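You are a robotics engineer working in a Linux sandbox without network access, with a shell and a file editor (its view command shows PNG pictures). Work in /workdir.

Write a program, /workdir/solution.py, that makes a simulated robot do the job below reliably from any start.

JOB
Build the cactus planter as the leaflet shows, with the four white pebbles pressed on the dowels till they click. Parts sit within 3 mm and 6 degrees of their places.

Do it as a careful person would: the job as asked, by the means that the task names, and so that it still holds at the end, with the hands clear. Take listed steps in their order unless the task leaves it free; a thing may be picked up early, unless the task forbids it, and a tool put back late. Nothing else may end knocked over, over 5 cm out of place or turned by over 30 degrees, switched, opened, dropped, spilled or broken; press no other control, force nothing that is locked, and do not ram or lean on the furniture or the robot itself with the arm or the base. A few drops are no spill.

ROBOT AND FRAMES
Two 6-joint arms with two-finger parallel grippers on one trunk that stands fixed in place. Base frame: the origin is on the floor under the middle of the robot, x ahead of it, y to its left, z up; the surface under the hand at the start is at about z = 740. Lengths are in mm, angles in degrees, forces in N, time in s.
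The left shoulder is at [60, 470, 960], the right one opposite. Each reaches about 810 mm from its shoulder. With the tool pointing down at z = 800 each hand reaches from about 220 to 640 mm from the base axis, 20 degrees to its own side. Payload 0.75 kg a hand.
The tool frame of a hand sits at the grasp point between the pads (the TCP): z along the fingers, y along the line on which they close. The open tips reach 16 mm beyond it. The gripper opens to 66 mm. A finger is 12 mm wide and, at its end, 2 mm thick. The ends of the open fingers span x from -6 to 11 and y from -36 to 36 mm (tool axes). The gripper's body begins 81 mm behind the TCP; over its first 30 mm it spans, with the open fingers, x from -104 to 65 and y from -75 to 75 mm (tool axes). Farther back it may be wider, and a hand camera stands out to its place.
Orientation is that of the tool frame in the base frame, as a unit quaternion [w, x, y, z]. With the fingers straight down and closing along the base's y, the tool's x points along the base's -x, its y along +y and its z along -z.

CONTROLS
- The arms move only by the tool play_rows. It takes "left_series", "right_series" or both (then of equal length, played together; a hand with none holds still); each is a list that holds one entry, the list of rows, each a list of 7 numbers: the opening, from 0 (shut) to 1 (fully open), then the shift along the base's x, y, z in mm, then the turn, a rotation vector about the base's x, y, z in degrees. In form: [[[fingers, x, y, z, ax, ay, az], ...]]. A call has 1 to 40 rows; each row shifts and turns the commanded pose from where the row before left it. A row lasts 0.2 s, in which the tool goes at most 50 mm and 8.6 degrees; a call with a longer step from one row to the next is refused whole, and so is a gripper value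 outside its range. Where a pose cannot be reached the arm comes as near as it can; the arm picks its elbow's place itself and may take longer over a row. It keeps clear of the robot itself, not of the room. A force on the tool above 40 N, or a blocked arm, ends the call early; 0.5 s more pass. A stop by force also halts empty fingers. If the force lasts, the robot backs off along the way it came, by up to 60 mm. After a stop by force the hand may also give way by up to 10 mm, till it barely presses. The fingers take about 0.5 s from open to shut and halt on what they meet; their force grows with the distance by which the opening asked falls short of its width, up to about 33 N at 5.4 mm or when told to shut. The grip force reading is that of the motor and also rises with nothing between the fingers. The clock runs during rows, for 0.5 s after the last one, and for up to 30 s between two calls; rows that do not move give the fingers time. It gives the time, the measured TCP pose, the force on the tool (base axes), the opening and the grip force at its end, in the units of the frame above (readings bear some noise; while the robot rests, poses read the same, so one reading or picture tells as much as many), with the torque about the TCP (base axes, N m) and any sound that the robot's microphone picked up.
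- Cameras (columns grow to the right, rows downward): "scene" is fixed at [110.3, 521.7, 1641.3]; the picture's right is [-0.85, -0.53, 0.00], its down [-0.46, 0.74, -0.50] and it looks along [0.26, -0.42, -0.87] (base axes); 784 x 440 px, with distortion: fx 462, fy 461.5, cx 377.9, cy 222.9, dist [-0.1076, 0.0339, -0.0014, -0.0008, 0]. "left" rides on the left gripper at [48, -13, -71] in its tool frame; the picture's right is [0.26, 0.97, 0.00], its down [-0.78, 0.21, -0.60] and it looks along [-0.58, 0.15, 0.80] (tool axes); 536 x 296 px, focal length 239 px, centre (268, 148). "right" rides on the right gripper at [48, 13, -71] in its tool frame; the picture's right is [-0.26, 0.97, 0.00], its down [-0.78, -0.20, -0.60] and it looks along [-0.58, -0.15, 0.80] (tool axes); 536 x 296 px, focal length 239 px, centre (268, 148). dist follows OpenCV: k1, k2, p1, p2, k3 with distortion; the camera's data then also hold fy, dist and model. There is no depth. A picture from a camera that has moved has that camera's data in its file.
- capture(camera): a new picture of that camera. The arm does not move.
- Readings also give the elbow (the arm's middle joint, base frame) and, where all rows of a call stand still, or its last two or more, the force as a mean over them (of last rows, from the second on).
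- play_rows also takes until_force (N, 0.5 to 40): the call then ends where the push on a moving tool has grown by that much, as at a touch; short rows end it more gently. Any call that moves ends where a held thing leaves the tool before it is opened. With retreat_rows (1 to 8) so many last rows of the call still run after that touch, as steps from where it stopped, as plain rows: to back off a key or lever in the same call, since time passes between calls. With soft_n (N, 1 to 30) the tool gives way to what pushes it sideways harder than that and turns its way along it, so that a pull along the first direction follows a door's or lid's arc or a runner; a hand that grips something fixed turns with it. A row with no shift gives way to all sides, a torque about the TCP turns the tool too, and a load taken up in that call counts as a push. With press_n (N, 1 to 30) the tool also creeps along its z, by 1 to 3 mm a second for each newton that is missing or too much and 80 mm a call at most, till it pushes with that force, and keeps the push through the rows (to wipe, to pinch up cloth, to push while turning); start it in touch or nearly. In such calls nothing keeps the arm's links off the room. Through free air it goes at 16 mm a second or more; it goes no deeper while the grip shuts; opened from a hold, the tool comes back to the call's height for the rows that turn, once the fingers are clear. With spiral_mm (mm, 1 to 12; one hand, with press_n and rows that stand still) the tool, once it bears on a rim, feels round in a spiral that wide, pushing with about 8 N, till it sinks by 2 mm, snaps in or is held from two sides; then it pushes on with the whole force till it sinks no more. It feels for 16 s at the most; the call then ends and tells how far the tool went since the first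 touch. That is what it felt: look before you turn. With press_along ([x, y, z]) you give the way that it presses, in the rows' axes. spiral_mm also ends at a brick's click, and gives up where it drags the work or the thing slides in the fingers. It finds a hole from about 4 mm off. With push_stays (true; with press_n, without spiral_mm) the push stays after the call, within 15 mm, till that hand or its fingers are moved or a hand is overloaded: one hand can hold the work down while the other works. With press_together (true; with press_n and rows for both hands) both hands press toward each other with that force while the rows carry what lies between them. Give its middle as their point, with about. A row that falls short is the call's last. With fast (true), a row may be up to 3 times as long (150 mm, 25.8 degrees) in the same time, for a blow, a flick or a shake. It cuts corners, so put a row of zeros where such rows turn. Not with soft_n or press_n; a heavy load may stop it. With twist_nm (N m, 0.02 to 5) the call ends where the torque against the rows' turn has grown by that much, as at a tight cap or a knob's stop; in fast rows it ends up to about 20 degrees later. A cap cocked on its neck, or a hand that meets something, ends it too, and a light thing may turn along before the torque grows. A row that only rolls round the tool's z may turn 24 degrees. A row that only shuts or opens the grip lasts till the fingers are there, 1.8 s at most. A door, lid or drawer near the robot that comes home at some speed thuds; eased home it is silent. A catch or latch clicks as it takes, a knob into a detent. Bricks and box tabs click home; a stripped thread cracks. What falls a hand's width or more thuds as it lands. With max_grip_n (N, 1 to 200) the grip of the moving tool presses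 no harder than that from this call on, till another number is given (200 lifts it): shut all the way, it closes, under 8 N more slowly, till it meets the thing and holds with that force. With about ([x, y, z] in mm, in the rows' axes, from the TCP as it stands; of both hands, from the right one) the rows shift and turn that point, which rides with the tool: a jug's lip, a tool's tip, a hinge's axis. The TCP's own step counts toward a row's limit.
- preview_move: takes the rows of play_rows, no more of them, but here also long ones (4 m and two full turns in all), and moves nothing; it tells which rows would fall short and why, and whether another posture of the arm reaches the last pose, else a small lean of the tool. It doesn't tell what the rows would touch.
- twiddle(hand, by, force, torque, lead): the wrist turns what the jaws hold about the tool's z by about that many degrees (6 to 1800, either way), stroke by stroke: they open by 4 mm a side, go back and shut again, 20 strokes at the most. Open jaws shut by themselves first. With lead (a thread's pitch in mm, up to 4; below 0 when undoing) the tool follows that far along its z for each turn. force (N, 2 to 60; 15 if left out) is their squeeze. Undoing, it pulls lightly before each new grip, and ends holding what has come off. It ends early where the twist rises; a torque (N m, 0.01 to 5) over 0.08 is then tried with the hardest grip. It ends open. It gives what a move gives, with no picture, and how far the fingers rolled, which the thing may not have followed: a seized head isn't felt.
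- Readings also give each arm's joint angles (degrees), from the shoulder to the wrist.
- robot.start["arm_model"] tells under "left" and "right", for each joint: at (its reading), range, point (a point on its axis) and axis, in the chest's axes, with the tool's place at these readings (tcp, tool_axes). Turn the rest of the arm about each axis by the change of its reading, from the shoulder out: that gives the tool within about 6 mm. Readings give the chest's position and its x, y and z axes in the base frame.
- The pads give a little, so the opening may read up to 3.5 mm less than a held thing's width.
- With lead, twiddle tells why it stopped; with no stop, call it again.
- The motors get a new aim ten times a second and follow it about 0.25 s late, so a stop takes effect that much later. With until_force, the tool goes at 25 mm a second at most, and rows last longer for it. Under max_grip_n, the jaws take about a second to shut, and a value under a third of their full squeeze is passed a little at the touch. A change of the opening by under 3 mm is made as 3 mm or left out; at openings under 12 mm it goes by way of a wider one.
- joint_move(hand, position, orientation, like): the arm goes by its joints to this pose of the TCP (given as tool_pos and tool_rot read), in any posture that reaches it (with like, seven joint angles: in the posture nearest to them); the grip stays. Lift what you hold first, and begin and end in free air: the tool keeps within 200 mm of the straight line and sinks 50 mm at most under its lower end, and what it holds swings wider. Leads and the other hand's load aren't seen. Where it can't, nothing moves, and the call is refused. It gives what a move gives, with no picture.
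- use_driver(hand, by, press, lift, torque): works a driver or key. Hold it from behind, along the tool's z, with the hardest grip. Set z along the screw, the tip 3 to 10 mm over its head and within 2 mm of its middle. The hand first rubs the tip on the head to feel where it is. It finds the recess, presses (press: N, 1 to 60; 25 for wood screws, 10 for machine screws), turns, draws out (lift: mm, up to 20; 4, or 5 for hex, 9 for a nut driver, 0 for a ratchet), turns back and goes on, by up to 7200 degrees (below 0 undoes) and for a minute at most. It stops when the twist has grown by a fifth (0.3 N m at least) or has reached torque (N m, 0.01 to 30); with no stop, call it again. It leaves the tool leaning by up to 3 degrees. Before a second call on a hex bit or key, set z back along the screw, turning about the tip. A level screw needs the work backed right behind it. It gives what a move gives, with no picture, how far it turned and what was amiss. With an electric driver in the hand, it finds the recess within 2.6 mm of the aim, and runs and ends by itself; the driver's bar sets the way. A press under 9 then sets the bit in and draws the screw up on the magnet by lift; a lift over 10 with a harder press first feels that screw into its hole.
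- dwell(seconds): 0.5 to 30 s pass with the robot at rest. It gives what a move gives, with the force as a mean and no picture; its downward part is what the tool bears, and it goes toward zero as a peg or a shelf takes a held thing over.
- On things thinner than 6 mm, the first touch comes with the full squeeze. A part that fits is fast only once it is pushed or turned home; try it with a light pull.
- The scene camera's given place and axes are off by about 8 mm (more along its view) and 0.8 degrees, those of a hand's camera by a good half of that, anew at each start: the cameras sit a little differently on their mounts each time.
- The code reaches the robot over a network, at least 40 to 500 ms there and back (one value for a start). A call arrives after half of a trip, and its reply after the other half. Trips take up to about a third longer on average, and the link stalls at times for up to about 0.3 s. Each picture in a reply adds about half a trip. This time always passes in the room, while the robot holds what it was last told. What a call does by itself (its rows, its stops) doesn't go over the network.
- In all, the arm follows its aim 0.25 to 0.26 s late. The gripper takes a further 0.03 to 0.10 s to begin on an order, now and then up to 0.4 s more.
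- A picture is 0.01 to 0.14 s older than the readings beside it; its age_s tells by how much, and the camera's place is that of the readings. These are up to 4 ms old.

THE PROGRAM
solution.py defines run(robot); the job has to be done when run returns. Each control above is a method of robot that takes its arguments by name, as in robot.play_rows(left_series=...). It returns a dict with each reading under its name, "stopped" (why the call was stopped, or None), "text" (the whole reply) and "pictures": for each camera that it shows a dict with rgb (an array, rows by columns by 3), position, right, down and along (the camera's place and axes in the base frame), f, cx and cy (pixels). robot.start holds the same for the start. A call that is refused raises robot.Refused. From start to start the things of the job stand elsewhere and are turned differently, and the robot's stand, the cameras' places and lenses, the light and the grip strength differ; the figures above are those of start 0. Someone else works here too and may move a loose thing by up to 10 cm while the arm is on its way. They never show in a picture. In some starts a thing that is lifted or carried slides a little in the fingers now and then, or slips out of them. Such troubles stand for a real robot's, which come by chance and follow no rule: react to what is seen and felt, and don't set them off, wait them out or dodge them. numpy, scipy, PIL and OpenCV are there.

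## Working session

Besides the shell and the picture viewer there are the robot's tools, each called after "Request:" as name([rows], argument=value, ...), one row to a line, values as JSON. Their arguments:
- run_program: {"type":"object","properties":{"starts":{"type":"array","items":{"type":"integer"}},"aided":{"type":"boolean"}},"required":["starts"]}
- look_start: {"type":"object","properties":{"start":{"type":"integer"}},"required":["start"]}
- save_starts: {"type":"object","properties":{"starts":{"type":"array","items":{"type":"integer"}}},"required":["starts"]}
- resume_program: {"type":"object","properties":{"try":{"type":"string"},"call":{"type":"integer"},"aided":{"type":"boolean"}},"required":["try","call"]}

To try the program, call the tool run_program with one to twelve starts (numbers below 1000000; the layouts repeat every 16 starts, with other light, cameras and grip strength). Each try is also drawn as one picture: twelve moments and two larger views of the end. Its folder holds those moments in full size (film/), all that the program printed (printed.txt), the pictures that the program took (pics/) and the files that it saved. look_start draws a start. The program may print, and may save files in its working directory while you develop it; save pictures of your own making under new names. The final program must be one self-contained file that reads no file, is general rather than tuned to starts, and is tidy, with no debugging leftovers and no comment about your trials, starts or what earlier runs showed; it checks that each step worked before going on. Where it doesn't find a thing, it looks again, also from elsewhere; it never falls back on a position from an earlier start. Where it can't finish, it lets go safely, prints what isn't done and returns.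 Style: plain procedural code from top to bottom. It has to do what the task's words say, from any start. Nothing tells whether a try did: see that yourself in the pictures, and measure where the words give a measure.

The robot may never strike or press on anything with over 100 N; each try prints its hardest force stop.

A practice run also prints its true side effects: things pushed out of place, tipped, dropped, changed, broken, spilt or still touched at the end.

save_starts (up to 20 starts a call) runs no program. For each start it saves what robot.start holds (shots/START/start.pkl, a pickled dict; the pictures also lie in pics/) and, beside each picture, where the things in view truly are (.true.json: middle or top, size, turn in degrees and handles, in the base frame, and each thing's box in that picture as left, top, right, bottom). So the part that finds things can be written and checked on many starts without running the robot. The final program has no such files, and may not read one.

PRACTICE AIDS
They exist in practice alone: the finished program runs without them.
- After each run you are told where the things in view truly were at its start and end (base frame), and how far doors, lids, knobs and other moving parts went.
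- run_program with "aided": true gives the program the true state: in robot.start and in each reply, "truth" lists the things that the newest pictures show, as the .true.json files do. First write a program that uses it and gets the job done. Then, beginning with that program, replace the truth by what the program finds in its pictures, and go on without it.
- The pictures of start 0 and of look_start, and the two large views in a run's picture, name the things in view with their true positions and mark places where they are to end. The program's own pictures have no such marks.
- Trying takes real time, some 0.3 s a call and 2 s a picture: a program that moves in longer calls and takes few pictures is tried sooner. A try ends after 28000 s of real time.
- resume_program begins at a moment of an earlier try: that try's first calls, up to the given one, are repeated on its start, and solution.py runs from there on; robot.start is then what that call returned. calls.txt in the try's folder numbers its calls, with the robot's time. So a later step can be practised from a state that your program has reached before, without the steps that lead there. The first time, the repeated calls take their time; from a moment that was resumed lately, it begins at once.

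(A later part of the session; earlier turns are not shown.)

View /workdir/v/a.png

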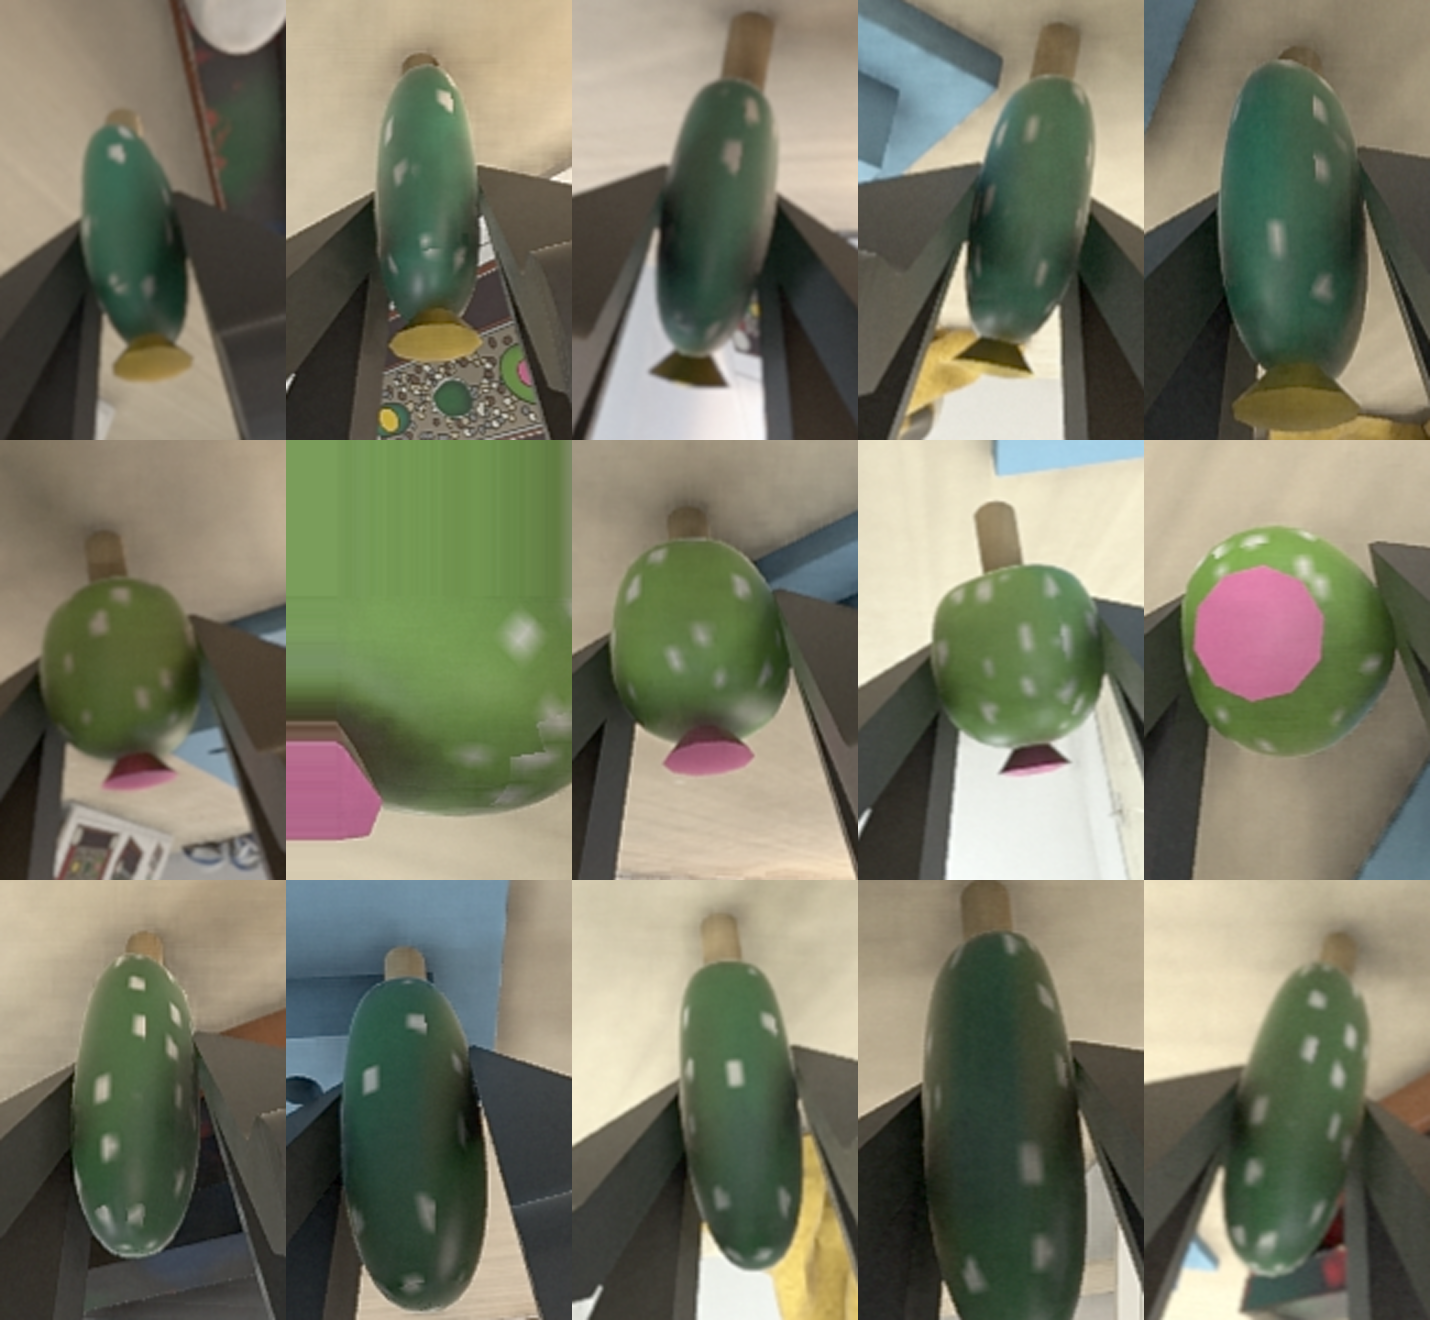

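```bash
cd /workdir; cat src/p1*.py src/p2*.py src/p3*.py
```

```text
"""Builds the cactus planter: slats over the dowels, pebbles, gravel bed, cacti.

The hand cameras first survey the table. These pictures calibrate both arms and show
where the parts lie. Each part is then looked at from nearby, taken, put in its place
and checked. Lengths are in mm, angles in radians, poses are 4 x 4 matrices.
"""
from copy import copy
from types import SimpleNamespace

import cv2
import numpy as np
from scipy.spatial import ConvexHull
from scipy.spatial.transform import Rotation

cv2.setNumThreads(1)

DEG = np.pi / 180
TABLE = 740.0
HANDS = ("left", "right")
SIDE = {"left": -1, "right": 1}
UP = np.array([0.0, 0.0, 1.0])


def say(*words): #dev
    with open("dev.txt", "a") as f: print(*[np.round(w, 2) if isinstance(w, (float, np.ndarray, list)) else w for w in words], file=f) #dev
class Trouble(Exception):
    """A step did not work out."""


# ---------------------------------------------------------------- poses

def turn(axis, angle):
    """The pose that turns about x, y or z (axis 0, 1 or 2); angle may be an array."""
    angle = np.asarray(angle, float)
    out = np.tile(np.eye(4), angle.shape + (1, 1))
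    i, j = (axis + 1) % 3, (axis + 2) % 3
    out[..., i, i] = out[..., j, j] = np.cos(angle)
    out[..., j, i] = np.sin(angle)
    out[..., i, j] = -np.sin(angle)
    return out


def shift(x=0.0, y=0.0, z=0.0):
    out = np.eye(4)
    out[:3, 3] = x, y, z
    return out


def nudge(step):
    """The pose given by a rotation vector and a shift."""
    out = shift(*step[3:])
    out[:3, :3] = cv2.Rodrigues(np.array(step[:3], float))[0]
    return out


def pose_from(axes, place):
    out = shift(*place)
    out[:3, :3] = Rotation.from_matrix(axes).as_matrix()
    return out


def step_of(pose):
    """The inverse of nudge."""
    return np.r_[Rotation.from_matrix(pose[:3, :3]).as_rotvec(), pose[:3, 3]]


def inverse(pose):
    return np.linalg.inv(pose)


def apply(pose, points):
    return np.asarray(points, float) @ pose[:3, :3].T + pose[:3, 3]


def length(vectors):
    return np.linalg.norm(vectors, axis=-1)


def yaw_of(pose):
    return np.arctan2(pose[1, 0], pose[0, 0])


def lean_of(pose):
    """The angle between the pose's z axis and the vertical."""
    return np.arccos(np.clip(pose[2, 2], -1, 1))


def flat_pose(x, y, z, yaw):
    return shift(x, y, z) @ turn(2, yaw)


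# ---------------------------------------------------------------- the arms

ELBOW_AHEAD = 59.55
WRIST_TO_TCP = 199.7
TOOL_DOWN = turn(1, np.pi)
JOINT_LOW = np.array([-170, -100, 17, -150, 12, -168]) * DEG
JOINT_HIGH = np.array([170, 68.5, 160, 150, 120, 168]) * DEG
PAD_X = 3.0
TIP_Z = 16.0
FULL_OPENING = 66.0


def stated_build(hand):
    """An arm's geometry as its readings assume it; mount is the camera's pose in the tool frame."""
    side = SIDE[hand]
    axes = np.array([[-0.2564 * side, 0.9666, 0.0], [-0.7757, -0.2060 * side, -0.5967],
                     [-0.5768, -0.1528 * side, 0.8025]])
    return SimpleNamespace(side=side, shoulder=shift(60, -470 * side, 960), upper=300.0, fore=300.0,
                           offsets=np.zeros(6), mount=pose_from(axes.T, (48.15, 12.85 * side, -71.15)))


def arm_links(build, joints):
    """The frames after each of the six joints."""
    angles = np.moveaxis(joints + build.offsets, -1, 0)
    links = [build.shoulder @ turn(2, build.side * angles[0])]
    links.append(links[-1] @ turn(1, angles[1]))
    links.append(links[-1] @ shift(ELBOW_AHEAD, 0, build.upper) @ turn(1, angles[2] - np.pi / 2))
    links.append(links[-1] @ shift(build.fore) @ turn(0, build.side * angles[3]))
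    links.append(links[-1] @ turn(1, angles[4]))
    links.append(links[-1] @ turn(0, build.side * angles[5]))
    return links


def tool_at(build, joints):
    return arm_links(build, joints)[-1] @ shift(WRIST_TO_TCP) @ turn(1, np.pi / 2)


def joints_for(build, tool):
    """Joint readings for one or many tool poses; a pose out of reach gives a straight arm."""
    tool = inverse(build.shoulder) @ tool
    wrist = tool[..., :3, 3] - WRIST_TO_TCP * tool[..., :3, 2]
    heading = np.arctan2(wrist[..., 1], wrist[..., 0])
    rise = np.arctan2(wrist[..., 2], length(wrist[..., :2]))
    span, upper, fore = length(wrist), np.hypot(ELBOW_AHEAD, build.upper), build.fore
    over = np.arccos(np.clip((upper**2 + span**2 - fore**2) / (2 * upper * span), -1, 1))
    under = np.arccos(np.clip((fore**2 + span**2 - upper**2) / (2 * fore * span), -1, 1))
    lift = np.arctan2(build.upper, ELBOW_AHEAD) - rise - over
    rest = turn(1, rise - under) @ turn(2, -heading) @ tool @ turn(1, -np.pi / 2)
    return np.stack([build.side * heading, lift, np.pi / 2 + under - rise - lift,
                     build.side * np.arctan2(rest[..., 1, 0], -rest[..., 2, 0]),
                     np.arccos(np.clip(rest[..., 0, 0], -1, 1)),
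                     build.side * np.arctan2(rest[..., 0, 1], rest[..., 0, 2])], -1) - build.offsets


# ---------------------------------------------------------------- shapes

PLATE = 17.0
SLAT = 13.0
DOWEL_TOP = 67.0
DOWELS = np.array([[83.0, 38.0], [83.0, -38.0], [-83.0, 38.0], [-83.0, -38.0]])
BED = (140.0, 50.0, 52.0)
HOLE_PITCH = 46.0
STEM = 16.0
PEBBLE = 20.0


def solid(corners, colour, rounding=0.0):
    """A convex piece: its face planes, and points along its edges with the faces that meet there."""
    corners = np.array(corners, float)
    hull = ConvexHull(corners)
    normals = hull.equations[:, :3]
    points, ways, faces = [], [], []
    for i, triangle in enumerate(hull.simplices):
        for k, j in enumerate(hull.neighbors[i]):
            if j > i and normals[i] @ normals[j] < 0.99999:
                start, end = corners[np.delete(triangle, k)]
                count = int(np.ceil(length(end - start) / 4))
                points += [start + (end - start) * (n + 0.5) / count for n in range(count)]
                ways += [(end - start) / count] * count
                faces += [normals[[i, j]]] * count
    centre = (corners.max(0) + corners.min(0)) / 2
    return SimpleNamespace(colour=colour, corners=corners[hull.vertices], centre=centre, rounding=rounding,
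                           radius=length(corners - centre).max(),
                           planes=np.unique(hull.equations.round(5), axis=0),
                           points=np.array(points), ways=np.array(ways), faces=np.array(faces))


def circle(count):
    angles = np.arange(count) * 2 * np.pi / count
    return np.c_[np.cos(angles), np.sin(angles), np.zeros(count)]


def block(size, colour, at=(0, 0, 0), rounding=0.6):
    signs = np.array([[x, y, z] for x in (-1, 1) for y in (-1, 1) for z in (-1, 1)])
    return solid(signs * np.array(size) / 2 + at, colour, rounding)


def turned(profile, colour, at=(0, 0, 0), oval=1.0, count=16):
    """A piece as from a lathe, given by pairs of height and radius."""
    rings = [circle(count) * [radius, radius * oval, 0] + height * UP for height, radius in profile]
    return solid(np.vstack(rings) + at, colour)


def hole(x, y, z, radius=4.6):
    """The rim of a hole in a level face."""
    rim = circle(16) * radius
    return SimpleNamespace(colour="hole", corners=rim + [x, y, z], centre=np.array([x, y, z], float),
                           radius=radius, rounding=0.0, planes=None, points=rim + [x, y, z],
                           ways=np.cross(UP, rim) * np.pi / 8, faces=np.tile([UP, -UP], (16, 1, 1)))


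def slat_shape(size, colour):
    return [block((size, 22, SLAT), colour, rounding=1.2)] + [
        hole(end * (size / 2 - 12), 0, face * SLAT / 2) for end in (-1, 1) for face in (-1, 1)]


def cactus_shape(width, depth, height, colour, flower=None):
    outline = [(-1, 0.64), (-0.9, 0.78), (-0.7, 0.91), (-0.4, 0.98), (0, 1), (0.4, 0.93),
               (0.7, 0.77), (0.9, 0.51), (1, 0.18)]
    body = turned([(z * height / 2, r * width / 2) for z, r in outline], colour, oval=depth / width)
    pieces = [body, turned([(-STEM, 3.8), (0, 3.8)], "wood", at=(0, 0, -height / 2), count=12)]
    if flower:
        pieces.append(turned([(0, 5), (2.5, 7)], flower, at=(0, 0, height / 2), count=12))
    return pieces


SHAPES = {
    "slat board": [block((260, 240, 8), "blue")],
    "cactus board": [block((230, 210, 8), "blue"), block((200, 30, 18), "rail", at=(0, 74.5, 13))],
    "base": [block((196, 106, PLATE - 2.6), "orange", at=(0, 0, 1.3))] + [
        turned([(PLATE, 4), (DOWEL_TOP - 1.5, 4), (DOWEL_TOP, 3)], "wood", at=(x, y, -PLATE / 2), count=12)
        for x, y in DOWELS],
    "long slat": slat_shape(190, "dark"),
    "short slat": slat_shape(100, "red"),
    "pebble": [turned([(-10, 8.6), (-7.5, 10.6), (-3.5, 11.8), (3.5, 11.8), (7.5, 10.8), (10, 9)], "white"),
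               hole(0, 0, -PEBBLE / 2, 4.4)],
    "bed": [block(BED, "grey")] + [hole(n * HOLE_PITCH, 0, BED[2] / 2) for n in (-1, 0, 1)],
    "round cactus": cactus_shape(31.6, 28.5, 32, "lime", "pink"),
    "tall cactus": cactus_shape(24.7, 20.5, 55, "green"),
    "flat cactus": cactus_shape(33.5, 17.6, 44, "teal", "yellow"),
}
CORNERS = {kind: np.vstack([piece.corners for piece in pieces]) for kind, pieces in SHAPES.items()}


def finger_shape(side):
    """One finger of the shut gripper, from rows of z and the spans in x and y there."""
    rows = [(15.5, (-1.5, 7.5), (0, 2.6)), (-17, (-11, 15), (2.2, 15.5)), (-36, (-20, 19.5), (5.5, 22.5)),
            (-48, (-24, 27), (6, 28)), (-85, (-20, 20), (5, 25))]
    return [solid([[x, side * y, z] for z, xs, ys in pair for x in xs for y in ys], "black")
            for pair in zip(rows, rows[1:])]


COLOURS = sorted({piece.colour for pieces in SHAPES.values() for piece in pieces})
FINGERS = {side: finger_shape(side) for side in (-1, 1)}


def hit_distances(piece, pose, eye, rays, swell=0.0):
    """How many ray lengths from the eye each ray enters the piece; infinite where it misses."""
    out = np.full(len(rays), np.inf)
    towards = apply(pose, piece.centre) - eye
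    along = rays @ towards
    near = towards @ towards - along**2 / (rays**2).sum(1) < (piece.radius + 2 * abs(swell)) ** 2
    if piece.planes is None or not near.any():
        return out
    normals = piece.planes[:, :3] @ pose[:3, :3].T
    gaps = normals @ (eye - pose[:3, 3]) + piece.planes[:, 3] - swell
    rates = rays[near] @ normals.T + 1e-9
    crossings = -gaps / rates
    enter = np.where(rates < 0, crossings, -np.inf).max(1)
    leave = np.where(rates > 0, crossings, np.inf).min(1)
    out[near] = np.where((enter < leave) & (leave > 0), enter, np.inf)
    return out


# ---------------------------------------------------------------- moving

FRICTION = np.array([0.3, 0.85, 0.45, 0.12, 0.12, 0.3]) * DEG
STICKY = np.array([0, 1, 0, 0, 0, 1])  # joints that are left leaning on their friction after a move
NIMBLE = [1, 3, 4, 5]  # joints that make the fine steps
NOD = np.array([0, 0.5, 0, 0, 0, 0]) * DEG
STIFFNESS = np.array([43, 265, 227, 10, 37, 10]) * 1000.0  # N mm a radian
PARKED = np.array([-18, -14, 107, 0, 87, -18]) * DEG


def new_arm(hand):
    """joints are as read, aim is what the motors were last told, lead the part of it that overcomes friction."""
    return SimpleNamespace(hand=hand, stated=stated_build(hand), true=stated_build(hand), joints=None, aim=None,
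                           lead=np.zeros(6), order=FULL_OPENING, opening=FULL_OPENING, load=0.0, held=None)


def tool_of(arm):
    return tool_at(arm.true, arm.joints)


def listen(world, reply):
    world.clicks += any(word in str(reply.get("heard")) for word in ("snap", "click"))
    if "heard" in reply: say("HEARD", reply["heard"]) #dev
    return reply


def note(world, reply):
    for hand, arm in world.arms.items():
        axes = Rotation.from_quat(np.roll(reply[hand + "_tool_rot"], -1)).as_matrix()
        arm.joints = joints_for(arm.stated, pose_from(axes, reply[hand + "_tool_pos"]))
        arm.opening = reply[hand + "_gripper_width"]
        arm.load = reply[hand + "_ft_force"][2]
    return listen(world, reply)


def aim_for(joints):
    """The aim at which these joints rest in the middle of their friction, against gravity."""
    sag = np.zeros(np.shape(joints))
    sag[..., 1] = -0.65 - 1.25 * np.sin(joints[..., 1])
    sag[..., 2] = -0.57
    sag[..., 3] = 0.45 * np.sin(joints[..., 3])
    sag[..., 4] = -0.3 * np.sin(joints[..., 1] + joints[..., 2] + joints[..., 4])
    return joints + sag * DEG


def play(world, arm, aims):
    """Sends the motors through these aims, one a row."""
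    rows = []
    for aim in aims:
        before, after = tool_at(arm.stated, np.array([arm.aim, aim]))
        move = after[:3, 3] - before[:3, 3]
        spin = step_of(after @ inverse(before))[:3] / DEG
        parts = int(max(length(move) / 49, length(spin) / 8.4)) + 1
        rows += [np.r_[arm.order / FULL_OPENING, move / parts, spin / parts].tolist()] * parts
        arm.aim = aim
    for first in range(0, len(rows), 40):
        stopped = note(world, world.robot.play_rows(**{arm.hand + "_series": [rows[first:first + 40]]}))["stopped"]
        if stopped:
            anchor(world, arm, arm.joints)
        if arm.held and arm.opening < 3:
            stopped = "the held thing left the tool"
        if stopped:
            raise Trouble(f"the {arm.hand} arm stopped: {stopped}")


def anchor(world, arm, joints):
    """Goes to these joints by an absolute move, after which the aim is known exactly."""
    arm.aim, arm.lead = aim_for(joints), np.zeros(6)
    tool = tool_at(arm.stated, arm.aim)
    note(world, world.robot.joint_move(
        hand=arm.hand, position=tool[:3, 3].tolist(),
        orientation=np.roll(Rotation.from_matrix(tool[:3, :3]).as_quat(), 1).tolist(),
        like=np.insert(arm.aim / DEG, 2, 0).tolist()))


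def densely(waypoints, count=12):
    return np.vstack([waypoints[0]] + [np.linspace(a, b, count + 1)[1:] for a, b in zip(waypoints, waypoints[1:])])


def glide(world, arm, waypoints, pace=36.0):
    """Goes through joint waypoints at pace mm a row, pushing each joint through its friction."""
    path = densely([arm.joints, *waypoints])
    tools = tool_at(arm.stated, path)
    shifts = length(np.diff(tools[:, :3, 3], axis=0))
    turns = length(np.diff(tools[:, :3, :3], axis=0).reshape(-1, 9)) / np.sqrt(2)
    effort = np.r_[0, np.cumsum(np.maximum(shifts, turns / DEG * 4.7) / pace + 1e-9)]
    count = int(effort[-1]) + 3
    speeds = np.minimum(2.5, np.minimum(np.arange(count) + 1, count - np.arange(count)))
    marks = np.r_[0, np.cumsum(speeds)] / speeds.sum() * effort[-1]
    stops = np.column_stack([np.interp(marks, effort, angles) for angles in path.T])
    push = np.tanh(np.diff(stops, axis=0) / speeds[:, None] * speeds.sum() / FRICTION * 3) * FRICTION
    aims = aim_for(stops[1:]) + push
    arm.lead = push[-1] * STICKY
    play(world, arm, [*aims, aims[-1], aim_for(stops[-1]) + arm.lead])


def between(start, end, share):
    """The pose this share of the straight way from start to end."""
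    pose = nudge(np.r_[step_of(end @ inverse(start))[:3] * share, 0, 0, 0]) @ start
    pose[:3, 3] = start[:3, 3] + share * (end[:3, 3] - start[:3, 3])
    return pose


def line(arm, start, end):
    """Joint waypoints on the straight way between two tool poses."""
    step = step_of(inverse(start) @ end)
    shares = np.linspace(0, 1, int(max(length(step[3:]) / 12, length(step[:3]) / (4 * DEG))) + 2)[1:]
    tools = np.array([between(start, end, share) for share in shares])
    return np.clip(joints_for(arm.true, tools), JOINT_LOW - DEG, JOINT_HIGH + DEG)


def slide(world, arm, tool, pace=10.0):
    glide(world, arm, line(arm, tool_of(arm), tool), pace)


def twists(frame, origin):
    """How turns about and shifts along a frame's axes move a body, as seen at the origin."""
    axes = frame[:3, :3]
    return np.block([[axes, np.zeros((3, 3))], [np.cross(axes.T, origin - frame[:3, 3]).T, axes]])


def joint_twists(build, joints, origin):
    return np.column_stack([twists(link, origin)[:, axis] * (1 if axis == 1 else build.side)
                            for link, axis in zip(arm_links(build, joints), (2, 1, 1, 0, 1, 0))])


def miss(arm, tool, point):
    """The turn and the shift, of a point of the tool frame, that are lacking to the wanted tool pose."""
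    now = tool_of(arm)
    return np.r_[step_of(tool @ inverse(now))[:3], apply(tool, point) - apply(now, point)]


def fine_step(arm, point, wanted):
    """The change of the nimble joints that turns and shifts a point of the tool frame so; the tool may lean for it."""
    weights = np.array([25, 25, 100, 1, 1, 1])
    moves = joint_twists(arm.true, arm.joints, apply(tool_of(arm), point))[:, NIMBLE]
    step = np.zeros(6)
    step[NIMBLE] = np.linalg.lstsq(moves * weights[:, None], wanted * weights, rcond=None)[0]
    return step


def inch(world, arm, tool, point, rows=1):
    """A fine step, never upward, that brings a point of the tool frame nearer to its place.

    The motors ignore very small changes, so the step begins with a nod that stays within the shoulder's friction."""
    wanted = miss(arm, tool, point) * [0.5, 0.5, 0.6, 0.5, 0.5, 1]
    wanted[5] = min(wanted[5], 0)
    step = fine_step(arm, point, wanted)
    lead = arm.lead.copy()
    lead[1] = max(lead[1], 0.75 * FRICTION[1])
    if abs(step[5]) > 0.2 * DEG:
        lead[5] = 0.75 * FRICTION[5] * np.sign(step[5])
    aims = arm.aim + lead - arm.lead + np.outer(np.arange(1, rows + 1) / rows, step)
    arm.lead = lead
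    play(world, arm, [aims[0] - NOD, *aims, aims[-1]])


def wiggle(world, arm, point, radius):
    """Leads a point of the tool frame round in a level spiral and back, twisting the tool a little."""
    shares = np.arange(1, 25) / 24
    angles = shares * 7 * np.pi
    steps = [fine_step(arm, point, np.r_[0, 0, 0.2 * DEG * np.sin(0.6 * angle), np.cos(angle), np.sin(angle), 0])
             * radius * np.sqrt(share) for share, angle in zip(shares, angles)]
    play(world, arm, [*(arm.aim + steps), arm.aim, arm.aim])


def push(world, arm, point, force):
    """Presses a point of the tool frame straight down, by aiming each joint as far on as that force bends it."""
    bend = -force * joint_twists(arm.true, arm.joints, apply(tool_of(arm), point))[5] / STIFFNESS
    play(world, arm, arm.aim + np.outer([0.25, 0.5, 0.75, 1, 1], bend))


def set_opening(world, arm, opening):
    arm.order = min(opening, FULL_OPENING)
    play(world, arm, [arm.aim] * 2)
```

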